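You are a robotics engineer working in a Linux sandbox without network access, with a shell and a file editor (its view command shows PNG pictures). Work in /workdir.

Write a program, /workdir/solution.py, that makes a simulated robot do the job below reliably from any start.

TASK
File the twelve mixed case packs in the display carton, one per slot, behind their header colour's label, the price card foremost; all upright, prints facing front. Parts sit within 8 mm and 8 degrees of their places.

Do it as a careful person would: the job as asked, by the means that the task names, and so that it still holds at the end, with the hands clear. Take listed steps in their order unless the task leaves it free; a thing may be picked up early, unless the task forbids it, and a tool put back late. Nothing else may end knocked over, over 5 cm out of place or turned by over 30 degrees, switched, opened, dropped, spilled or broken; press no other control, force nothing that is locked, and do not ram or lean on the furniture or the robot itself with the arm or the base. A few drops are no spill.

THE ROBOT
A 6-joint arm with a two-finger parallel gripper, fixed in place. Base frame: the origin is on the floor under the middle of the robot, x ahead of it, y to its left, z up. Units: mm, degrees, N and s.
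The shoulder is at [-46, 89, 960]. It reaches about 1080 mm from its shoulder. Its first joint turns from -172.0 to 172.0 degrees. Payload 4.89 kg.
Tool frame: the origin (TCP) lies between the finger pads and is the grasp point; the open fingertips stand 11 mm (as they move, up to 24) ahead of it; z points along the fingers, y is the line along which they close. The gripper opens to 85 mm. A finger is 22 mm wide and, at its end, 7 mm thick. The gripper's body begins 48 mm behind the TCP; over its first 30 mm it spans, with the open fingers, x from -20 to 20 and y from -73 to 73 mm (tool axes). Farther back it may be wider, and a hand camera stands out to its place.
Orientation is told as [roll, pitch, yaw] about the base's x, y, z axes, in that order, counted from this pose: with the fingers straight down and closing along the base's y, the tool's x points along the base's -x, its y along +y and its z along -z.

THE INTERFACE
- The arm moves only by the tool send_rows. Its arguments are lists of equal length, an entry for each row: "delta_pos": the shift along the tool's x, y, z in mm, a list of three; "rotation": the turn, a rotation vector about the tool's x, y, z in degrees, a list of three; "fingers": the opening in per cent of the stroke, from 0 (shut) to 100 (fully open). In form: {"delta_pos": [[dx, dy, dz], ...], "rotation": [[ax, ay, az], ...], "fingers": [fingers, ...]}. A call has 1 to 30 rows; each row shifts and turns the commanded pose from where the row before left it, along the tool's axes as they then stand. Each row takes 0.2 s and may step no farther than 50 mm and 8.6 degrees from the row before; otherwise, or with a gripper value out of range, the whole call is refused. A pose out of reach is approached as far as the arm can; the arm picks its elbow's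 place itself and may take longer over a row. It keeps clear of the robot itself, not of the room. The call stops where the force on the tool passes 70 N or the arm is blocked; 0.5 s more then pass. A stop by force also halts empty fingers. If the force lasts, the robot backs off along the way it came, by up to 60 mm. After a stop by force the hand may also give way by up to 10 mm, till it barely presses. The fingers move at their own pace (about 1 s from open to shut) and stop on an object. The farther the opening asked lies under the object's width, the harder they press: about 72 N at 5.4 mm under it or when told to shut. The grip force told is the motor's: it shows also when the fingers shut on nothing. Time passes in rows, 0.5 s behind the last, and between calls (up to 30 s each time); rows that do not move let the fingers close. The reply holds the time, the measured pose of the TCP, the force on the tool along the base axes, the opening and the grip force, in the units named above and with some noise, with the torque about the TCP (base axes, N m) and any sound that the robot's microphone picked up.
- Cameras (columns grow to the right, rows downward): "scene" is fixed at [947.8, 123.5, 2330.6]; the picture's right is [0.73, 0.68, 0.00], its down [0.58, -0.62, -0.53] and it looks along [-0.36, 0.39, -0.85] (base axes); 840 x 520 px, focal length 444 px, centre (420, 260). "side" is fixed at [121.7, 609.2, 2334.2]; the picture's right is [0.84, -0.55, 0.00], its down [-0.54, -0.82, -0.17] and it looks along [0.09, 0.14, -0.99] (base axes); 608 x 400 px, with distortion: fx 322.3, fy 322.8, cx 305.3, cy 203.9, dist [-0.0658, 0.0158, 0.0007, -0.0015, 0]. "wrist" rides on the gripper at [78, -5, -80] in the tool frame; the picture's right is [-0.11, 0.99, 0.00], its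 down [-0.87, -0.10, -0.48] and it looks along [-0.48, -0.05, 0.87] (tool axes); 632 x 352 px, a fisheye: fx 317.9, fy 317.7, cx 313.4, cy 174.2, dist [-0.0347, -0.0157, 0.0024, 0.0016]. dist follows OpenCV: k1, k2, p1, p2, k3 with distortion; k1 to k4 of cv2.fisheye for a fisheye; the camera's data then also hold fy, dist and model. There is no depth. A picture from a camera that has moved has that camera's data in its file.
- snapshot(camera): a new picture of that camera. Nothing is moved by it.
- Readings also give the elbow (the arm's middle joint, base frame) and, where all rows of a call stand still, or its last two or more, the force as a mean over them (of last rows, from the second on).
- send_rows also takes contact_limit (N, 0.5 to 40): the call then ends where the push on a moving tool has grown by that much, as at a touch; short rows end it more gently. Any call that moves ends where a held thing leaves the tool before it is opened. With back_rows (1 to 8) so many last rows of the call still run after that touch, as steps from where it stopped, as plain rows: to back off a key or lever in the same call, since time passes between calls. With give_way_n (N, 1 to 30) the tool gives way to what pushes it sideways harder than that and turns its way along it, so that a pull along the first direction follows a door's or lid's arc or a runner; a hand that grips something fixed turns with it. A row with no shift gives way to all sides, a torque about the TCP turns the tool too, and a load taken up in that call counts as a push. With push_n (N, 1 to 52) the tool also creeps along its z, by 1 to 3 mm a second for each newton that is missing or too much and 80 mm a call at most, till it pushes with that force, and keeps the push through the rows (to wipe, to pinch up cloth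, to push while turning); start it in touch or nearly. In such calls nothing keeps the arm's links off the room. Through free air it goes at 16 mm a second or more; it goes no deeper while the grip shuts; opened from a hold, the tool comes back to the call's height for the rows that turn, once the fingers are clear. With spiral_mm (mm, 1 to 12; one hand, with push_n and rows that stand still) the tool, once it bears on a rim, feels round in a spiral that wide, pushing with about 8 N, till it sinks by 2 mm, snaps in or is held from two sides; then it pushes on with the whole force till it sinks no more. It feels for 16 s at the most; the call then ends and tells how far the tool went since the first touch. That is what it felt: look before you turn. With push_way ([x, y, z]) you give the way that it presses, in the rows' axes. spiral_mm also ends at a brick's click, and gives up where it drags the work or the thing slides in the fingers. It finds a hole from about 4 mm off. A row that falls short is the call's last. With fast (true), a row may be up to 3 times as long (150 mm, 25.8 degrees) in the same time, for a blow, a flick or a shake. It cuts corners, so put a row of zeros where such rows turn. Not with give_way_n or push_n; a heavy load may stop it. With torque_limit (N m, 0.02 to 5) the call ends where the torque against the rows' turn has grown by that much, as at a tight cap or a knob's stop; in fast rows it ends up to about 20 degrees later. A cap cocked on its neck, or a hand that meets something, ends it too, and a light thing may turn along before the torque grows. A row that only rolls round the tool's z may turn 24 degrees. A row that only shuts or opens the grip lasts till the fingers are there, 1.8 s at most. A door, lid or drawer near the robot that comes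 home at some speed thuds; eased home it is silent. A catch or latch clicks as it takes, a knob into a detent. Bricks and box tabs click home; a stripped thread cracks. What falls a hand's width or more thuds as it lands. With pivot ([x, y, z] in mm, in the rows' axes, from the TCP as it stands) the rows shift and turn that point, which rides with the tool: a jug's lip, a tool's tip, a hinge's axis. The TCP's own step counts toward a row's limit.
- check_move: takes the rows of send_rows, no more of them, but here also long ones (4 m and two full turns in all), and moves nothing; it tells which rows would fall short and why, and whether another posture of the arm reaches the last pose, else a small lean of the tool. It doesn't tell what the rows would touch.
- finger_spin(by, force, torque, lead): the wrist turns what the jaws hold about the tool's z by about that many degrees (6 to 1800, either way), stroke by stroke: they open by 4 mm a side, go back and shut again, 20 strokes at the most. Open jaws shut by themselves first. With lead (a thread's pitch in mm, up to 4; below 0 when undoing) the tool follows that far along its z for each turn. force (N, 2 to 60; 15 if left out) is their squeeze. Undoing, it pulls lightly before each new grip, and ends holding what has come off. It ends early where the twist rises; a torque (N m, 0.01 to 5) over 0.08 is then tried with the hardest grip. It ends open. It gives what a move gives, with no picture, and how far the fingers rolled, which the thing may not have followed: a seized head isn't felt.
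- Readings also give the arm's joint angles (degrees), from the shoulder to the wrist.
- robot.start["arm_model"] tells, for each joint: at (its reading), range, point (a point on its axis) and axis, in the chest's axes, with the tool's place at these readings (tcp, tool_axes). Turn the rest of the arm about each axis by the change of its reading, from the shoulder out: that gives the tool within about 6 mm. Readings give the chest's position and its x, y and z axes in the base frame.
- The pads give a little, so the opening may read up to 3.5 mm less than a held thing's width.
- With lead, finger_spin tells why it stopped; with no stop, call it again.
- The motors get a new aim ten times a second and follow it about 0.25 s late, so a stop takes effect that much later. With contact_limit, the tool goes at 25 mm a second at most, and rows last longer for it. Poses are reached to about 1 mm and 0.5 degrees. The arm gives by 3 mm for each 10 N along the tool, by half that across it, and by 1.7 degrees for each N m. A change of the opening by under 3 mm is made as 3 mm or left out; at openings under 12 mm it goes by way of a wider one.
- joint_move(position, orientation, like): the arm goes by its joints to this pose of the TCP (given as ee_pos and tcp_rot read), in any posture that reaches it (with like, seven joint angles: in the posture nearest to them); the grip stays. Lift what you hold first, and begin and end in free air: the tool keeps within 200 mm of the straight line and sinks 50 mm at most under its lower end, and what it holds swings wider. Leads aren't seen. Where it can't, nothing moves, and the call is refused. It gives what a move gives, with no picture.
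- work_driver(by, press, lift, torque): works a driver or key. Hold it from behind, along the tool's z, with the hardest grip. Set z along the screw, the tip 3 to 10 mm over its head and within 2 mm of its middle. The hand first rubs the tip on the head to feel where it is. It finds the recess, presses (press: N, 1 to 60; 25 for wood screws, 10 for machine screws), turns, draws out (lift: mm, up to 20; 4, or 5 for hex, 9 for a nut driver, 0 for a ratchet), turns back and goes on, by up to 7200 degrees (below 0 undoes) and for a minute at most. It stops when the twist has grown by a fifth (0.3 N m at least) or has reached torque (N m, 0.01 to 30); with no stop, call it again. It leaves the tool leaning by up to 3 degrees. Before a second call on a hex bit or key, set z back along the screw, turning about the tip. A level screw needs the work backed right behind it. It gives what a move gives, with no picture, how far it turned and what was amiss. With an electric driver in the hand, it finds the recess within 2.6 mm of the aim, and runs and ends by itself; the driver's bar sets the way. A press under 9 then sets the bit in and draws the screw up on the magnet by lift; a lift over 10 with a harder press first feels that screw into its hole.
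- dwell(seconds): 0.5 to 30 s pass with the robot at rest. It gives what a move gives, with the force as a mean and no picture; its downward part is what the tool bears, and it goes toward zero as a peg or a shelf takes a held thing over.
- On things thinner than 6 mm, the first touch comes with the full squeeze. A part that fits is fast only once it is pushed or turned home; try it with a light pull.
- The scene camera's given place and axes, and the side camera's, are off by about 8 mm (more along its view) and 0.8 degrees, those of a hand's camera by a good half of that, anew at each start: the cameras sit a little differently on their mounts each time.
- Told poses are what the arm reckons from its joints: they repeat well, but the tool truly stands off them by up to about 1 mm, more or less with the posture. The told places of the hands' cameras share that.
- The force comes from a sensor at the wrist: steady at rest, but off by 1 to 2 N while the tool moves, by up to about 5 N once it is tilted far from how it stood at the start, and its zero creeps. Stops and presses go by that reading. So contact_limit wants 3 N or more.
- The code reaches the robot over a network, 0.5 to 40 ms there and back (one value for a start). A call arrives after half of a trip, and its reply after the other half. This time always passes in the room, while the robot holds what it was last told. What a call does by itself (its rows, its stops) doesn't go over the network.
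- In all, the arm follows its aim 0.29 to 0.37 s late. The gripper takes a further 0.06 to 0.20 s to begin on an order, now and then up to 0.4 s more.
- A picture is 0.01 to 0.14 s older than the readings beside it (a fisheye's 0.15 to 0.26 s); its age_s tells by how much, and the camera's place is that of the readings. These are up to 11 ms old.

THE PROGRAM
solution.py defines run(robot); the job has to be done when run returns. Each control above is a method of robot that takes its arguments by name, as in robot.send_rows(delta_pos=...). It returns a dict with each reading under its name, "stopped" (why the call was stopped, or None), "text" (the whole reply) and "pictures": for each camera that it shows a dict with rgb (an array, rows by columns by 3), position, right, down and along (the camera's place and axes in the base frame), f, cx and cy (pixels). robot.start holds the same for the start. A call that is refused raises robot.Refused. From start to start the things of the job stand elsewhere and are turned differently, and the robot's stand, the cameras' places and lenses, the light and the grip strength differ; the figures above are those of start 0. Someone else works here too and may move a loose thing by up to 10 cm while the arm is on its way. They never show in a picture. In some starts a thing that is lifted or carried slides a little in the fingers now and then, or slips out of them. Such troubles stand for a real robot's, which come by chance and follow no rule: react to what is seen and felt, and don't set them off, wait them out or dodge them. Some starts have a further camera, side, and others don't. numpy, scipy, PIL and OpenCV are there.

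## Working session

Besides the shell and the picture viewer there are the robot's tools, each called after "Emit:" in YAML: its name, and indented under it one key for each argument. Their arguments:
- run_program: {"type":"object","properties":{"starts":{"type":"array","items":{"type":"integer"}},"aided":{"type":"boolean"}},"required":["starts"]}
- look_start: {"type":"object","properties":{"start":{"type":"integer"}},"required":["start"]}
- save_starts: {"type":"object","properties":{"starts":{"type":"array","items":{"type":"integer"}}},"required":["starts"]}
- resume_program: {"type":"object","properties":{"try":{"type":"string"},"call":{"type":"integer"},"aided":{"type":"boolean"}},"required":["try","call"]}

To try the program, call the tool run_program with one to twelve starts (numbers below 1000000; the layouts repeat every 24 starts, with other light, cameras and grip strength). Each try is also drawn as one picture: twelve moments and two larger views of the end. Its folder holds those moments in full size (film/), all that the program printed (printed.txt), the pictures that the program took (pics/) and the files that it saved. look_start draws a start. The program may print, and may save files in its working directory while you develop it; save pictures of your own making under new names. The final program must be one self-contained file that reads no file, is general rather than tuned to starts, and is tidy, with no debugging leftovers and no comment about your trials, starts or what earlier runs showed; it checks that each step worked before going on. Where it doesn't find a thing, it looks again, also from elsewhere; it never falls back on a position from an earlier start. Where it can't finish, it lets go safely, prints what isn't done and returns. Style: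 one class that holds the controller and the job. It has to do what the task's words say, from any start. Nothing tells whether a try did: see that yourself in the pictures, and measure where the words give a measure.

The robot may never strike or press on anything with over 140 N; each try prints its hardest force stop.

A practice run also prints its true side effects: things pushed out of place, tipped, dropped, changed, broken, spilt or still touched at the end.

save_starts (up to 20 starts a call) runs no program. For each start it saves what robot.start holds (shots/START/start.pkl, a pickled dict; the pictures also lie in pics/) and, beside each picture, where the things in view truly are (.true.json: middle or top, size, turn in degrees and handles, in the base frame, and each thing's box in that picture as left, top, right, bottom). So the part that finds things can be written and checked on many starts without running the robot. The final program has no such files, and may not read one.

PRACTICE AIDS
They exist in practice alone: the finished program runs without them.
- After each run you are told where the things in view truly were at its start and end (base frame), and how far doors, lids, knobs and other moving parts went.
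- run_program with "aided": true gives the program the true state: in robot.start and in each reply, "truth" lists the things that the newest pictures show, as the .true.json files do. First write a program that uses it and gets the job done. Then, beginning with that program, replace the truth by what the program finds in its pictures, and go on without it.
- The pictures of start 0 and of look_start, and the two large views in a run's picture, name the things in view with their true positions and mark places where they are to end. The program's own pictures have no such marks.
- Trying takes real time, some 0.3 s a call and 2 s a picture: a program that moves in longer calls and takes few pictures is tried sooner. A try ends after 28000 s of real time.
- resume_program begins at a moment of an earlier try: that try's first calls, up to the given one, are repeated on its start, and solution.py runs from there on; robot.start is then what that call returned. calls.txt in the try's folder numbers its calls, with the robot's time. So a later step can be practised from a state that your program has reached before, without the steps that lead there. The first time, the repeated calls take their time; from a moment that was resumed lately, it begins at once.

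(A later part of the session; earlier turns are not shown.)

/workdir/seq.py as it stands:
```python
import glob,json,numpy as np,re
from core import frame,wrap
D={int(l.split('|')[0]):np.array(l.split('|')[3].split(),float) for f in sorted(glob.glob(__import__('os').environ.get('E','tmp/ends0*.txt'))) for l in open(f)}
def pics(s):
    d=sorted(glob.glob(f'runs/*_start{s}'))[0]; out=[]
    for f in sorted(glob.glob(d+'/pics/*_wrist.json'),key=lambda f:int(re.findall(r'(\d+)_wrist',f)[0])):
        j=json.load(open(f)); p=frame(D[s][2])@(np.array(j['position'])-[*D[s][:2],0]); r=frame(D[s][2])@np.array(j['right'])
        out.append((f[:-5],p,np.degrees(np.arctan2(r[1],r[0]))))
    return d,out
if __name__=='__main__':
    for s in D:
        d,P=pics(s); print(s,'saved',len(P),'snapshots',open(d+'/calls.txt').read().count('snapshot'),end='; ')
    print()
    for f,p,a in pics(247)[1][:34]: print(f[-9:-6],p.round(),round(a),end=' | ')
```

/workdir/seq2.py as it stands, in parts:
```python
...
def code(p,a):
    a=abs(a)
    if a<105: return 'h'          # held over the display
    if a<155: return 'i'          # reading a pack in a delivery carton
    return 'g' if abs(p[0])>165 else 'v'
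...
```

View /workdir/tmp/ends.png

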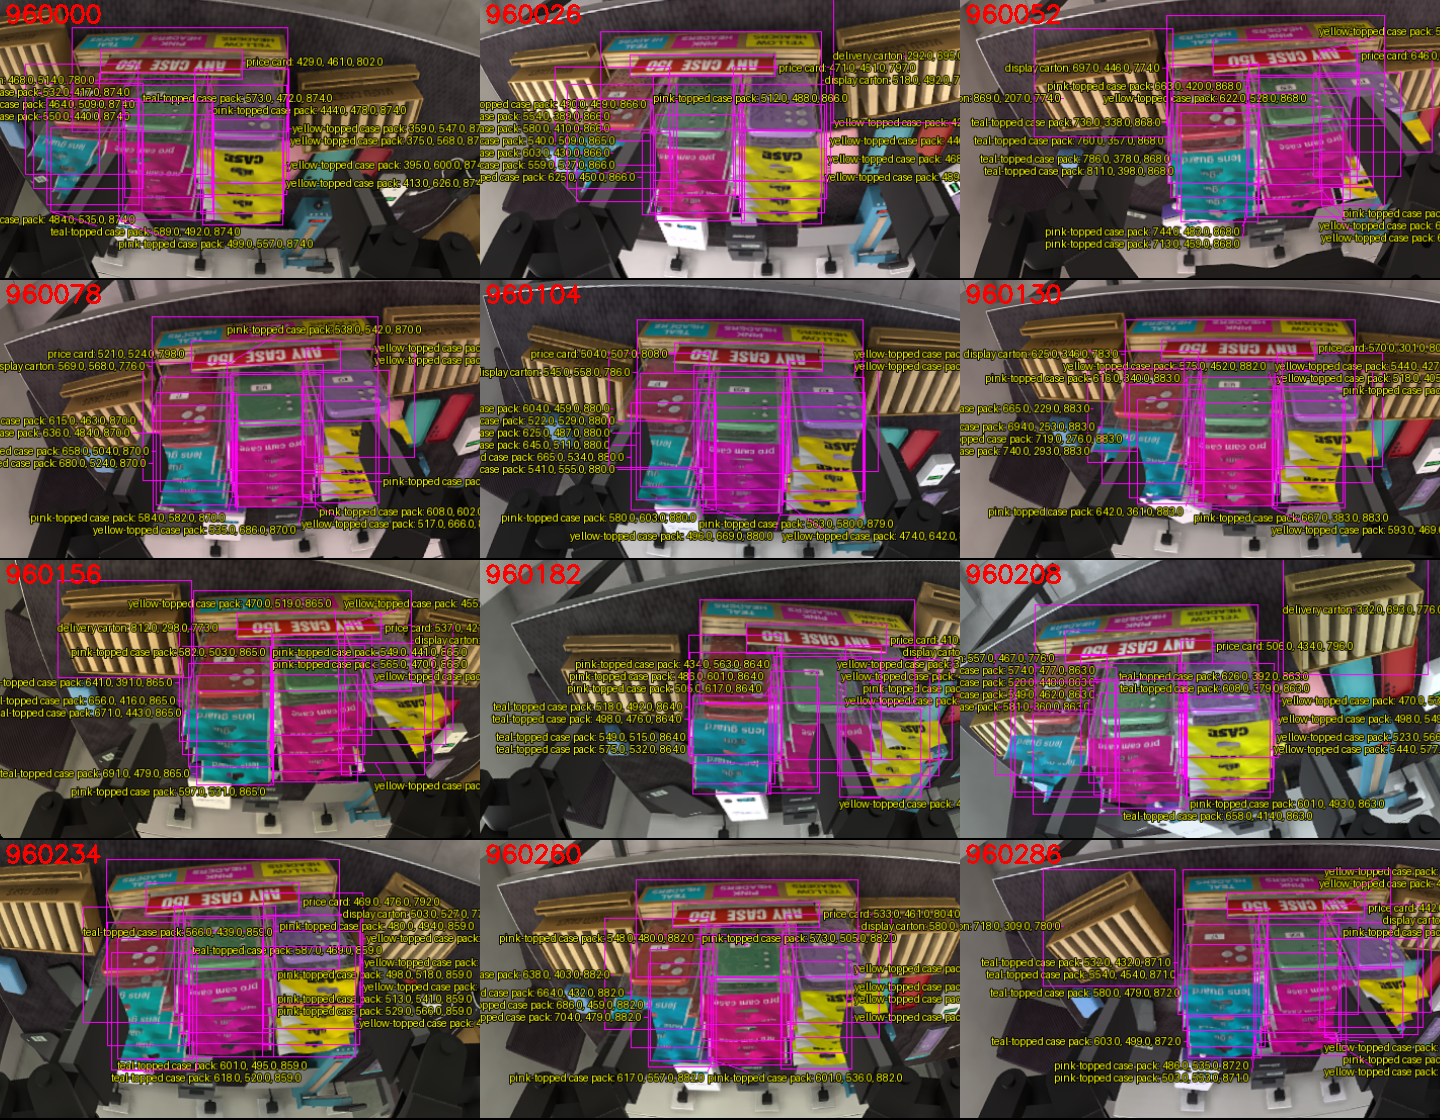

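```bash
cd /workdir && sed -n 400,943p solution.py
```

```text
        along = (ahead - pixels) / np.linalg.norm(ahead - pixels, axis=1, keepdims=True)
        normal = along[:, ::-1] * [-1.0, 1.0]
        normal *= np.sign((normal * (inside - pixels)).sum(1, keepdims=True))
        offsets = np.arange(-width - 1.0, width + 1.01, 0.25)
        line = pixels[:, None] + offsets[:, None] * normal[:, None]
        profile = sum(self.sample(view.rgb, line + k * along[:, None], cv2.INTER_CUBIC)
                      for k in (-1.0, 0.0, 1.0)) / 3.0
        light = profile @ [0.35, 0.6, 0.05]
        slope = light[:, 4:] - light[:, :-4]
        before, peak, after = slope[:, :-2], slope[:, 1:-1], slope[:, 2:]
        merit = peak * (peak > before) * (peak >= after) * self.is_cardboard(profile[:, 6:])
        merit *= np.exp(-0.5 * (offsets[3:-3] / width) ** 2)
        best = np.arange(len(points)), merit.argmax(1)
        bend = np.minimum((before - 2 * peak + after)[best], -1e-6)
        shift = offsets[3:-3][best[1]] + 0.125 * (before - after)[best] / bend
        found = merit[best] > 6.0
        return SimpleNamespace(view=view, carton=carton, points=points[found], normal=normal[found],
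                               pixels=(pixels + shift[:, None] * normal)[found],
                               thin=thin[found], found=found, crosswise=inward[:, 0] != 0)

    def misfit(self, match):
        """In pixels, less the bloom by which blur widens a bright strip."""
        pixels = self.project(match.view, self.on_carton(match.carton, match.points))
        return ((pixels - match.pixels) * match.normal).sum(1) - self.bloom[match.thin]

    def fit_carton(self, view, carton, free=(0, 1, 3)):
        """Pulls the carton's place onto the picture. Returns the share of edges that agree."""
        free = list(free)
        for width in (4.0, 2.5, 1.5):
            match = self.match_edges(view, carton, width)
            if match is None:
                return 0.0
            start = carton.place[free]

            def residuals(change):
                carton.place[free] = start + change
                return np.r_[self.misfit(match), 0.05 * change]

            residuals(least_squares(residuals, np.zeros(len(free)), loss="cauchy",
                                    f_scale=width / 4.0, max_nfev=15).x)
        agree = np.zeros(len(match.found))
        agree[match.found] = np.abs(self.misfit(match)) < 0.7
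        shares = [agree[kind].sum() / (kind.sum() + 4.0)
                  for kind in (match.crosswise, ~match.crosswise)]
        return float(np.sqrt(shares[0] * shares[1]))

    def search_carton(self, view, carton, radius, turn, heights=(0.0,)):
        """Tries all places around the present one and keeps the one that fits best."""
        cell, origin = 2.5, carton.place.copy()
        points, inward, _ = carton.edges
        seen = self.visible_edges(view, carton)
        chosen = np.flatnonzero(seen if seen.sum() > 60 and len(heights) == 1 else seen | True)
        chosen = chosen[::1 + len(chosen) // 200]
        points, inward = points[chosen], inward[chosen]
        across = np.abs(inward).argmax(1)
        weights = 1.0 / (np.bincount(across, minlength=2)[across] + 20.0)
        levels = np.where(points[:, 2] > POCKET_TOP, (RIB_TOP + WALL_TOP) / 2, points[:, 2])
        cells = np.round(points[:, :2] / cell).astype(int)
        border, half = np.abs(cells).max(0) + 1, int(radius / cell)
        xs, ys = (cell * np.arange(-half - b, half + b + 1) for b in border)
        bright = np.sqrt(view.rgb[..., 0]) * self.is_cardboard(view.rgb)
        guesses = []
        for height in heights:
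            for yaw in np.arange(-turn, turn + 1.0, 2.5):
                carton.place = origin + [0.0, 0.0, height, yaw]
                slopes = {}
                for level in set(levels):
                    plane = lattice(xs, ys, level).reshape(len(xs), len(ys), 3)
                    top = self.sample(bright, self.project(view, self.on_carton(carton, plane)))
                    slopes[level] = np.tanh(np.gradient(cv2.GaussianBlur(top, (0, 0), 0.7)))
                score = np.zeros((2 * half + 1,) * 2, np.float32)
                for (i, j), level, axis, weight in zip(cells + border, levels, across,
                                                       weights * inward.sum(1)):
                    score += float(weight) * slopes[level][axis, i:i + len(score), j:j + len(score)]
                for _ in range(3):
                    i, j = np.unravel_index(score.argmax(), score.shape)
                    middle = self.on_carton(carton, [cell * (i - half), cell * (j - half), 0.0])
                    guesses.append((score[i, j], np.r_[middle, carton.place[3]]))
                    score[max(i - 2, 0):i + 3, max(j - 2, 0):j + 3] = -np.inf
        guesses.sort(key=lambda guess: -guess[0])
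        fits = []
        for carton.place in [origin.copy()] + [place for _, place in guesses[:10]]:
            quality = self.fit_carton(view, carton, (0, 1, 3) if len(heights) == 1 else range(4))
            fits.append((quality + 0.1 * same_place(carton.place, origin), quality, carton.place))
        _, quality, place = max(fits, key=lambda fit: fit[0])
        carton.place = place if quality >= GOOD_FIT else origin
        return quality

    def locate(self, view, carton, least=GOOD_FIT):
        """Updates the carton's place from a picture. True if it is seen where it was expected."""
        before = carton.place.copy()
        if self.search_carton(view, carton, 160.0, 40.0) < least:
            carton.place = before
            return False
        return same_place(carton.place, before)

    # ---------------------------------------------------------------- survey

    def likely_bearing(self):
        """Where within reach the fixed cameras see all header colours; else where the hand is."""
        bearings = np.arange(-180.0, 180.0)
        rays = np.array([frame(bearing)[0] for bearing in bearings])
        ring = rays[:, None] * np.arange(450.0, 980.0, 4.0)[:, None] + UP * self.arm.root[2]
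        votes = 1e-6 * (np.abs(wrap(bearings - self.bearing())) <= 0.5)
        for name, picture in self.robot.start["pictures"].items():
            if name != "wrist":
                view = self.develop(picture)
                blur = 40.0 * view.focal[0] / np.linalg.norm(view.position - self.arm.root)
                mix = np.min([cv2.GaussianBlur(np.float32(self.has_colour(view.rgb, colour)),
                                               (0, 0), blur) for colour in HUES], axis=0)
                votes += self.sample(mix, self.project(view, ring)).sum(1)
        window = np.exp(-0.5 * (wrap(bearings[:, None] - bearings) / 40.0) ** 2)
        return bearings[(np.sqrt(votes) @ window).argmax()]

    def find_display(self, bearing, radius):
        """Looks down from high above in that direction. True if the display is seen there."""
        height = max(self.pose[2], self.arm.root[2] + 200.0)
        self.move(self.shifted(UP * (height - self.pose[2])), settle=0)
        start = self.bearing()
        arc = [np.r_[radius * frame(b)[0] + UP * height, b, 0.0, 24.0 - self.squint]
               for b in np.linspace(start, bearing, 2 + int(abs(bearing - start) / 30.0))[1:]]
        self.move(*arc)
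        place = np.r_[(radius + 160.0) * frame(bearing)[0] + UP * (height - 410.0), bearing - 90.0]
        self.display = self.new_carton("display carton", display_edges(), place,
                                       [(x, y, 0.0) for y in ROWS for x in COLUMNS], CARD_ROW)
        heights = np.arange(-75.0, 76.0, 25.0)
        return self.search_carton(self.look(), self.display, 280.0, 45.0, heights) >= GOOD_FIT

    def view_of(self, carton, eye, target, turn=0.0):
        """Looks at a carton; eye and target are in its frame, turn counts from straight on."""
        eye, target = self.on_carton(carton, [eye, target])
        if not self.move(self.viewpoint(eye, target, carton.place[3] + 90.0 + turn), settle=1):
            raise RuntimeError("the arm was stopped on its way to a viewpoint")
        return self.look()

    def calibrate(self):
        """Finds the camera's mounting error, the counter's height and the scale of the goods."""
        display, views, matches = self.display, [], []
        for eye, turn in (([0, -40, 340], 0), ([-130, -30, 350], -90), ([-170, -190, 320], -40),
                          ([130, -30, 350], 90), ([170, -190, 320], 40), ([0, -290, 310], 0)):
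            view = self.view_of(display, eye, [0.0, 10.0, WALL_TOP], turn)
            if self.search_carton(view, display, 160.0, 5.0, (-20.0, 0.0, 20.0)) >= GOOD_FIT:
                views.append(view)
                matches.append(self.match_edges(view, display, 1.5))
        if len(views) < 5:
            return None
        for width in (2.0, 1.5, 1.5):
            start = np.r_[self.mount_error, display.place, 100.0 * self.scale, self.bloom]

            def residuals(change):
                values = start + change
                self.mount_error, display.place = values[:6], values[6:10]
                self.scale, self.bloom = values[10] / 100.0, values[11:]
                prior = self.mount_error / [5.0, 5.0, 10.0, 0.5, 0.5, 0.5]
                return np.concatenate([prior] + [self.misfit(match) for match in matches])

            residuals(least_squares(residuals, 0.0 * start, loss="soft_l1", f_scale=0.3).x)
            worst = max(np.median(np.abs(self.misfit(match))) for match in matches)
            if worst > 0.8:
                return None
            matches = [self.match_edges(view, display, width) for view in views]
        return views

    def colour_shares(self, views, points, ignore=None):
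        """For each header colour, the share of the visible points that show it."""
        rgb = np.concatenate([self.sample(view.rgb, self.project(view, points))
                              [self.visible(view, points, ignore)] for view in views])
        return {c: self.has_colour(rgb, c).mean() if len(rgb) else 0.0 for c in HUES}

    def read_labels(self, views):
        """Gives each column the colour of the label on the display's front."""
        for x in COLUMNS:
            label = lattice(x + np.arange(-40.0, 41.0, 4.0), -80.0, np.arange(12.0, 46.0, 3.0))
            shares = self.colour_shares(views[-1:], self.on_carton(self.display, label))
            for slot in self.display.packs:
                if slot.x == x:
                    slot.kind = max(shares, key=shares.get)
        return {slot.kind for slot in self.display.packs} == set(HUES)

    def find_carton(self, carton):
        """Looks for a carton from above, till two pictures agree on its place."""
        for x, y, z in 2 * ((-95, -70, 370), (95, -70, 370), (-130, -150, 400), (130, -150, 400)):
            if self.locate(self.view_of(carton, [x, y, z], [x, 0.0, WALL_TOP]), carton):
                return
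        raise RuntimeError(f"the {carton.name} was not found")

    def survey(self):
        for ahead, (swing, radius) in product((self.likely_bearing(), self.bearing()), OVERVIEWS):
            self.mount_error, self.scale = np.zeros(6), 1.0
            if self.find_display(np.clip(ahead + swing, -150.0, 150.0), radius):
                views = self.calibrate()
                if views and self.read_labels(views):
                    break
        else:
            raise RuntimeError("the display carton was not found")
        for side in (-1.0, 1.0):
            place = np.r_[self.on_carton(self.display, [310.0 * side, 0, 0]), self.display.place[3]]
            slots = [(side * x, DELIVERY_ROW, 90.0) for x in DELIVERY_SLOTS]
            carton = self.new_carton("delivery carton", delivery_edges(), place, slots, POCKET_ROW)
            for slot in carton.slots:
                slot.full = True
            self.deliveries.append(carton)
            self.find_carton(carton)
            carton.card.full = self.inspect(carton.card) is not None

    # ---------------------------------------------------------------- reading the goods

    def header_colour(self, views, slot):
        header = lattice(np.arange(-42.0, 43.0, 3.0), 0.0, np.arange(*HEADER, 2.0))
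        shares = self.colour_shares(views, self.in_slot(slot, header), slot)
        colour = max(shares, key=shares.get)
        return colour if shares[colour] > 0.52 else None

    def face_colours(self, view, slot, half_width, low, high):
        face = self.in_slot(slot, lattice(np.arange(-half_width, half_width, 2.0), 0.0,
                                          np.arange(low, high, 2.0)))
        seen = self.visible(view, face, slot)
        return self.sample(view.rgb, self.project(view, face))[seen if seen.any() else ~seen]

    def read_pack(self, slot, attempt):
        """Looks at a pack's free side: the print is coloured, the back is grey."""
        distance = (175.0, 210.0, 150.0)[attempt]
        if slot.carton is self.display:
            side, eye, turn = 1.0, [slot.x, slot.y - distance, 345.0], 0.0
        else:
            side = np.sign(slot.carton.packs[0].x)
            eye, turn = [slot.x + distance * side, -115.0 + 30.0 * attempt, 345.0], 50.0 * side
        view = self.view_of(slot.carton, eye, [slot.x, slot.y, 130.0], turn)
        colour, rgb = self.header_colour([view], slot), self.face_colours(view, slot, 28, 90, 165)
        printed = np.mean((self.hsv(rgb)[1] > 0.14) & ~self.is_cardboard(rgb))
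        if colour is None or (attempt < 2 and 0.3 < printed < 0.6):
            return None
        return colour, 0.0 if (printed > 0.45) == (side > 0) else 180.0

    def read_card(self, slot, attempt):
        """Looks for the card's red heading, from the front and at last from behind."""
        side = np.sign(slot.carton.packs[0].x)
        eye, turn = (([0, -280, 320], 0), ([40 * side, -230, 340], 0),
                     ([220 * side, 0, 340], 90 * side))[attempt]
        view = self.view_of(slot.carton, eye, [0.0, -20.0, CARD[2]], turn)
        hue, saturation, _ = self.hsv(self.face_colours(view, slot, 96, 56, 88))
        if np.mean((np.abs(wrap(hue)) < 16.0) & (saturation > 0.35)) < 0.2:
            return None
        return "card", 180.0 if turn else 0.0

    def inspect(self, slot):
        """The kind of thing in a slot and by how much it is turned in it, or None."""
        self.opening = STROKE
        for attempt in range(3):
            if attempt == 1:
                self.find_carton(slot.carton)
            seen = (self.read_card if slot is slot.carton.card else self.read_pack)(slot, attempt)
            if seen is not None:
                return seen
        return None

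    # ---------------------------------------------------------------- handling

    def is_holding(self):
        return self.opening == 0.0 and 0.8 < self.reading["grip_width"] < 6.0

    def grasp(self, slot):
        """Takes what stands in the slot. False if that failed or the carton has been moved."""
        depth = min(GRIP_DEPTH, (slot.size[2] - MOUTH - 5.0) * self.scale)
        expected = slot.carton.place.copy()
        for aside in (0.0, 2.5, -2.5, 5.0, -5.0):
            self.opening = 34.0 * self.scale - 7.0
            view = self.view_of(slot.carton, [slot.x, slot.y - 140.0, 350.0],
                                [slot.x, slot.y + 10.0, WALL_TOP])
            if not self.locate(view, slot.carton):
                self.find_carton(slot.carton)
            if not same_place(slot.carton.place, expected):
                return False
            top = self.in_slot(slot, [0.0, aside, slot.size[2]])
            pose = np.r_[top + UP * (FINGERTIP - depth), self.slot_yaw(slot), 0.0, 0.0]
            lift = UP * DRAWN_OUT * self.scale
            while pose[5] < 25.0 and not self.reaches(self.shifted(lift, pose)):
                pose += [0.0, 0.0, 0.1, 0.0, 0.0, 1.0]
            if self.straddle(pose, depth) and self.close_on(slot):
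                return True
            self.rise()
        return False

    def straddle(self, pose, depth):
        """Brings the fingers down over a top edge. False if they land on something.

        Only their thin ends fit between packs that lean together, so they narrow on the way.
        """
        above, astride = (self.shifted(UP * (depth + gap), pose) for gap in (7.0, -5.5))
        self.move(self.shifted(UP * (self.clear_height() - pose[2]), pose), settle=0)
        if not self.move(above, contact_limit=4.0):
            return False
        self.trim(above)
        self.feel(astride, step=1.5)
        self.set_fingers(AJAR)
        return self.move(pose, step=2.5, settle=1, contact_limit=3.5)

    def close_on(self, slot):
        """Shuts the fingers and notes how the thing sits in them."""
        foot = (self.in_slot(slot) - self.pose[:3]) @ tool_axes(self.pose) * [1.0, 0.0, 1.0]
        tilt = self.pose[5]
        self.set_fingers(0.0)
        if self.is_holding():
            slot.full = False
            self.held = SimpleNamespace(size=slot.size, foot=foot, tilt=tilt,
                                        axes=tool_axes([0.0, 0.0, 0.0, 0.0, 0.0, tilt]))
        else:
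            self.set_fingers(self.reading["grip_width"] + AJAR)
        return self.held is not None

    def held_foot(self):
        return self.pose[:3] + tool_axes(self.pose) @ self.held.foot

    def foot_height(self):
        return (self.held_foot()[2] - self.display.place[2]) / self.scale - FLOOR

    def holding_pose(self, point, height, yaw, tilt=0.0):
        """The pose with the held thing's foot over a point; it slants only as reach demands."""
        foot = np.r_[point[:2], self.display.place[2] + (FLOOR + height) * self.scale]
        along, across, _ = frame(yaw) @ foot
        outward = np.sign([across, 0.0] if abs(across) > abs(along) else [0.0, along])
        for slant in np.arange(0.0, 20.0, 0.5):
            pose = np.r_[foot, yaw, [0.0, self.held.tilt + tilt] + slant * outward]
            pose[:3] -= tool_axes(pose) @ self.held.foot
            if self.reaches(pose):
                break
        return pose

    @staticmethod
    def travel_height(slot):
        """How high the foot passes from or to a slot, with room for a slide in the fingers."""
        if slot is slot.carton.card:
            return PACK[2] + 36.0
        return CARD[2] + 40.0 if slot.carton.card.full else HOVER

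    def route(self, source, target, turn):
        """The poses up to the target's carton: the card goes over the packs, a pack in front."""
        ends = [self.held_foot(), self.in_slot(target)]
        start = self.holding_pose(ends[0], self.travel_height(source), self.pose[3])
        if source is not source.carton.card:
            back = frame(self.display.place[3])[1]
            corners = [self.in_slot(slot, lattice([-51, 51], [-12, 12], 0))
                       for slot in source.carton.packs + target.carton.packs if slot.full]
            lane = min([end @ back for end in ends]
                       + [(corner @ back).min() - 72.0 * self.scale for corner in corners])
            fronts = [-frame(slot.carton.place[3])[1] for slot in (source, target)]
            ends = [end + front * (lane - end @ back) / (front @ back)
                    for end, front in zip(ends, fronts)]
        height = max(self.travel_height(source), self.travel_height(target))
        return [start, self.holding_pose(ends[0], height, self.pose[3]),
                self.holding_pose(ends[1], height, self.slot_yaw(target) + turn)]

    def header_overlap(self):
        """How much header colour the hand camera sees in front of the fingers."""
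        view = self.look()
        sides = lattice(11.0, np.arange(-8.0, 8.1, 0.5), np.arange(FINGERTIP - GRIP_DEPTH, 14.0))
        points = self.pose[:3] + sides @ tool_axes(self.pose).T
        hue, saturation, value = self.hsv(self.sample(view.rgb, self.project(view, points)))
        header = np.any([(hue > low) & (hue < high) for low, high in HUES.values()], axis=0)
        return np.mean(header * np.maximum(saturation * value - 10.0, 0.0))

    def draw_out(self):
        """Lifts the held thing out. A pack that slides to the fingertips is set down again."""
        seated, overlap = self.pose, self.header_overlap()
        self.move(self.shifted(UP * DRAWN_OUT * self.scale), step=15.0, settle=0)
        if not self.is_holding():
            return False
        if self.held.size is CARD or self.header_overlap() > 0.15 * overlap:
            return True
        self.feel(seated)
        return not self.stays_seated()

    def carry(self, source, target, turn):
        """Brings the held thing over the target, looking at its carton before going in."""
        for _ in range(3):
            if not (self.is_holding() and self.move(*self.route(source, target, turn))):
                return False
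            expected = target.carton.place.copy()
            self.locate(self.look(), target.carton)
            if same_place(target.carton.place, expected):
                break
        way_in = [self.holding_pose(self.in_slot(target), height, self.slot_yaw(target) + turn)
                  for height in (self.travel_height(target), HOVER)]
        return self.is_holding() and self.move(*way_in, step=25.0)

    def lower(self, slot, turn, along, skew, slide):
        """Lowers the held thing till it touches. At the mouth, one corner is raised by skew.

        The hand swings the foot along the slot, which also undoes a turn between the pads.
        """
        self.locate(self.look(), slot.carton, CLEAR_FIT)
        yaw = self.slot_yaw(slot) + turn

        def at(height, raised=0.0):
            tilt = 2.0 * raised / slot.size[0] + along / PACK[2]
            point = self.in_slot(slot) + (along - tilt * slide) * frame(yaw)[0]
            return self.holding_pose(point, min(height, HOVER), yaw, np.degrees(tilt))

        low, high = sorted((MOUTH, MOUTH + slide))
        near, inside = at(high + 9.0, skew), at(MOUTH + slide - 11.0, skew)
        if self.is_holding() and self.move(at(HOVER, skew)) and self.sink(near):
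            self.trim(near, self.held.foot)
            offset = self.pose - near
            if self.sink(inside + offset) and self.sink(at(low - 17.0) + offset):
                self.feel(at(-4.0) + offset)
        return self.foot_height()

    def insert(self, slot, turn):
        """Seats the held thing. Where it lands on the rim, skewed touches tell on which end."""
        along, way, last, slide = 0.0, 0.0, 0.0, 0.0
        for skew in [0.0] + [2.7, -2.7] * 12:
            height = self.lower(slot, turn, along, skew, slide)
            if not self.is_holding():
                break
            inside = height < MOUTH + min(slide, 0.0) - 18.0
            if inside and self.stays_seated():
                return True
            before, way, last = way, np.sign((height - last) * skew), height
            along = np.clip(along + way * (2.0 + way * before), -PACK[0] / 2, PACK[0] / 2)
            slide = 0.0 if inside else height - MOUTH
            self.move(self.shifted(UP * 8.0),
                      self.holding_pose(self.held_foot(), HOVER, self.pose[3]), step=8.0)
        return False

    def stays_seated(self):
        """Lets go and pinches just above: that catches a thing that sticks out or clings.

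        It can't have slid by more than the grip's depth, so any higher it is on the rim.
        """
        height = self.foot_height() * self.scale
        if height >= GRIP_DEPTH:
            return False
        self.set_fingers(AJAR + 3.0)
        self.move(self.shifted(UP * (GRIP_DEPTH + 6.0 - height)), step=15.0, settle=0)
        self.set_fingers(0.0)
        return not self.is_holding()

    def release(self):
        self.set_fingers(AJAR + 3.0)
        self.held = None
        self.rise()

    def find_lost(self):
        """Looks whether what has left the fingers stands in a slot nearby."""
        foot, size = self.held_foot(), self.held.size
        self.release()

        def distance(slot):
            return np.hypot(*(self.in_slot(slot) - foot)[:2])

        for slot in sorted(self.slots(), key=distance):
            if slot.size is size and not slot.full and distance(slot) < 80.0 and self.inspect(slot):
                slot.full = True
                return

    def transfer(self, source, target, turn):
        """Brings the held thing to the target, or else back."""
        if not self.draw_out():
            return self.find_lost()
        for start, end, angle in ((source, target, turn), (target, source, 0.0)):
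            if self.carry(start, end, angle) and self.insert(end, angle):
                end.full = True
                return self.release()
            if not self.is_holding():
                return self.find_lost()
        raise RuntimeError("the held thing goes into neither slot")

    # ---------------------------------------------------------------- the job

    def card_waits(self):
        return any(carton.card.full for carton in self.deliveries)

    def next_source(self):
        """What stands unchecked in the display; else the card's carton, from its inner end on."""
        for slot in self.display.slots:
            if slot.full and not slot.checked and not (slot.parked and self.card_waits()):
                return slot
        for carton in sorted(self.deliveries, key=lambda carton: not carton.card.full):
            waiting = [slot for slot in carton.packs if slot.full]
            if carton.card.full and len(waiting) <= 2:
                return carton.card
            if waiting:
                return waiting[0]
        return None

    def target_for(self, source, kind):
        """The rearmost free slot of that kind, or another to park in while the card waits.

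        Packs in the front rows would leave the hand no room to put the card in.
        """
        column = [slot for slot in self.display.slots if slot.kind == kind]
        free = [slot for slot in column if slot is source or not slot.full]
        if not free:
            raise RuntimeError(f"no {kind} slot is free")
        blocked = free[0].y in ROWS[2:] or any(slot.full and slot.parked for slot in column)
        if blocked and self.card_waits():
            free = [slot for slot in self.display.packs if slot is source or not slot.full]
        free[0].parked = free[0].kind != kind
        return free[0]

    def file(self, source):
        """Reads what stands in a slot and, unless it is right there, takes it to its place."""
        seen = self.inspect(source)
        if seen is None:
            source.full = False
            return
        kind, turn = seen
        target = self.target_for(source, kind)
        if target is source and not turn:
            source.checked = not source.parked
        elif self.grasp(source):
            self.transfer(source, target, turn)

    def withdraw(self):
        """Sets down what may still be held, and takes the hand up and away from the goods."""
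        if self.held is not None:
            self.feel(self.shifted(-UP * (self.foot_height() + FLOOR) * self.scale))
            self.release()
        self.move(self.shifted([*(-0.12 * self.pose[:2]), 60.0]))

    def report(self):
        if not self.deliveries:
            print("Not done: nothing was filed.")
            return
        missing = ["the price card" if slot is self.display.card else f"a {slot.kind} pack"
                   for slot in self.display.slots if not slot.checked]
        print(f"Not filed: {', '.join(missing)}." if missing else "Everything is filed.")

    def run(self):
        try:
            self.survey()
            for _ in range(60):
                source = self.next_source()
                if source is None:
                    break
                self.file(source)
        except (RuntimeError, self.robot.Refused) as error:
            print(f"Stopped early: {error}.")
        self.withdraw()
        self.report()


def run(robot):
    Filer(robot).run()
```

```bash
cd /workdir && cat seq2.py; ls runs | grep ^062; for d in runs/062_*; do echo $d; cat $d/printed.txt; done
```

```text
from seq import *
def code(p,a):
    a=abs(a)
    if a<105: return 'h'          # held over the display
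    if a<155: return 'i'          # reading a pack in a delivery carton
    return 'g' if abs(p[0])>165 else 'v'
if __name__=='__main__':
  for s in D:
    d,P=pics(s); c=''.join(code(p,a) for f,p,a in P); k=c.index('i',8)
    items=re.findall(r'[^v]*v+',c[k:]); odd=[]; pos=k
    for it in items:
        if it not in('iggghhv','gghhhv'): odd.append(f"{it}@{P[pos][0][-9:-6]}")
        pos+=len(it)
    print(s,len(items),odd)
062_start960000
062_start960026
062_start960052
062_start960078
062_start960104
062_start960130
062_start960156
062_start960182
062_start960208
062_start960234
062_start960260
062_start960286
runs/062_start960000
Everything is filed.
runs/062_start960026
Everything is filed.
runs/062_start960052
Everything is filed.
runs/062_start960078
Everything is filed.
runs/062_start960104
Everything is filed.
runs/062_start960130
Everything is filed.
runs/062_start960156
Everything is filed.
runs/062_start960182
Everything is filed.
runs/062_start960208
Everything is filed.
runs/062_start960234
Everything is filed.
runs/062_start960260
Everything is filed.
runs/062_start960286
Everything is filed.
```

```bash
cd /workdir && cmp solution.py good_v6.py && echo same; cat seq.py; E=tmp/ends062.txt python3 - <<'EOF'
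from seq2 import *
for s,lo,hi in ((960234,30,130),(960234,360,420),(960026,200,300)):
    d,P=pics(s) if s in D else pics(str(s))
    print(s)
    for f,p,a in P:
        n=int(f[-9:-6]) if f[-9:-6].isdigit() else -1
        if lo<=n<=hi: print('  ',n,code(p,a),np.round(p),round(a))
EOF
```

```text
same
import glob,json,numpy as np,re
from core import frame,wrap
D={int(l.split('|')[0]):np.array(l.split('|')[3].split(),float) for f in sorted(glob.glob(__import__('os').environ.get('E','tmp/ends0*.txt'))) for l in open(f)}
def pics(s):
    d=sorted(glob.glob(f'runs/*_start{s}'))[0]; out=[]
    for f in sorted(glob.glob(d+'/pics/*_wrist.json'),key=lambda f:int(re.findall(r'(\d+)_wrist',f)[0])):
        j=json.load(open(f)); p=frame(D[s][2])@(np.array(j['position'])-[*D[s][:2],0]); r=frame(D[s][2])@np.array(j['right'])
        out.append((f[:-5],p,np.degrees(np.arctan2(r[1],r[0]))))
    return d,out
if __name__=='__main__':
    for s in D:
        d,P=pics(s); print(s,'saved',len(P),'snapshots',open(d+'/calls.txt').read().count('snapshot'),end='; ')
    print()
    for f,p,a in pics(247)[1][:34]: print(f[-9:-6],p.round(),round(a),end=' | ')
960234
   34 g [-378.  -64. 1104.] 176
   39 i [-286.  -38. 1103.] 149
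   42 i [-452. -174. 1054.] 152
   46 i [-436.   18. 1100.] 150
   51 i [-397. -148. 1069.] 151
   54 i [-152.  -31. 1067.] -119
   59 g [ 200.  -67. 1103.] 176
   64 g [ 375. -142. 1103.] 167
   69 v [ 160. -172. 1119.] 168
   73 g [ 260. -308. 1055.] 170
   77 i [  45. -120. 1066.] 120
   80 g [ 204. -152. 1086.] 168
   94 g [ 216.  -97. 1032.] 168
   97 g [ 216.  -97. 1092.] 168
   101 h [  75. -159. 1154.] -93
   104 h [  75.   55. 1119.] -93
   127 h [  75.   54. 1118.] -93
960234
   361 v [   0. -259. 1055.] 179
   365 g [-166. -145. 1067.] -158
   368 i [-316.  -79. 1087.] 150
   377 i [-288.  -31. 1031.] 150
   380 i [-288.  -31. 1091.] 150
   383 h [ -76.  -66. 1153.] 87
   386 h [ -74.   19. 1120.] 87
   414 v [ 1.00e+00 -1.41e+02  1.07e+03] 177
   418 g [-196. -131. 1066.] -158
960026
   200 v [   3. -145. 1083.] 179
   203 i [ 148. -106. 1079.] 129
   206 g [ 315. -110. 1100.] 180
   217 g [ 316.  -49. 1042.] -180
   220 g [ 316.  -50. 1102.] -180
   230 i [ 149. -104. 1080.] 129
   233 i [ 148. -105. 1079.] 129
   236 g [ 315. -110. 1099.] 180
   246 g [ 316.  -49. 1041.] 180
   249 g [ 316.  -49. 1102.] 180
   253 h [ -29.  -92. 1164.] -91
   256 h [ -27.   56. 1130.] -91
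   269 h [ -28.   53. 1131.] -91
   282 h [ -29.   54. 1131.] -91
```

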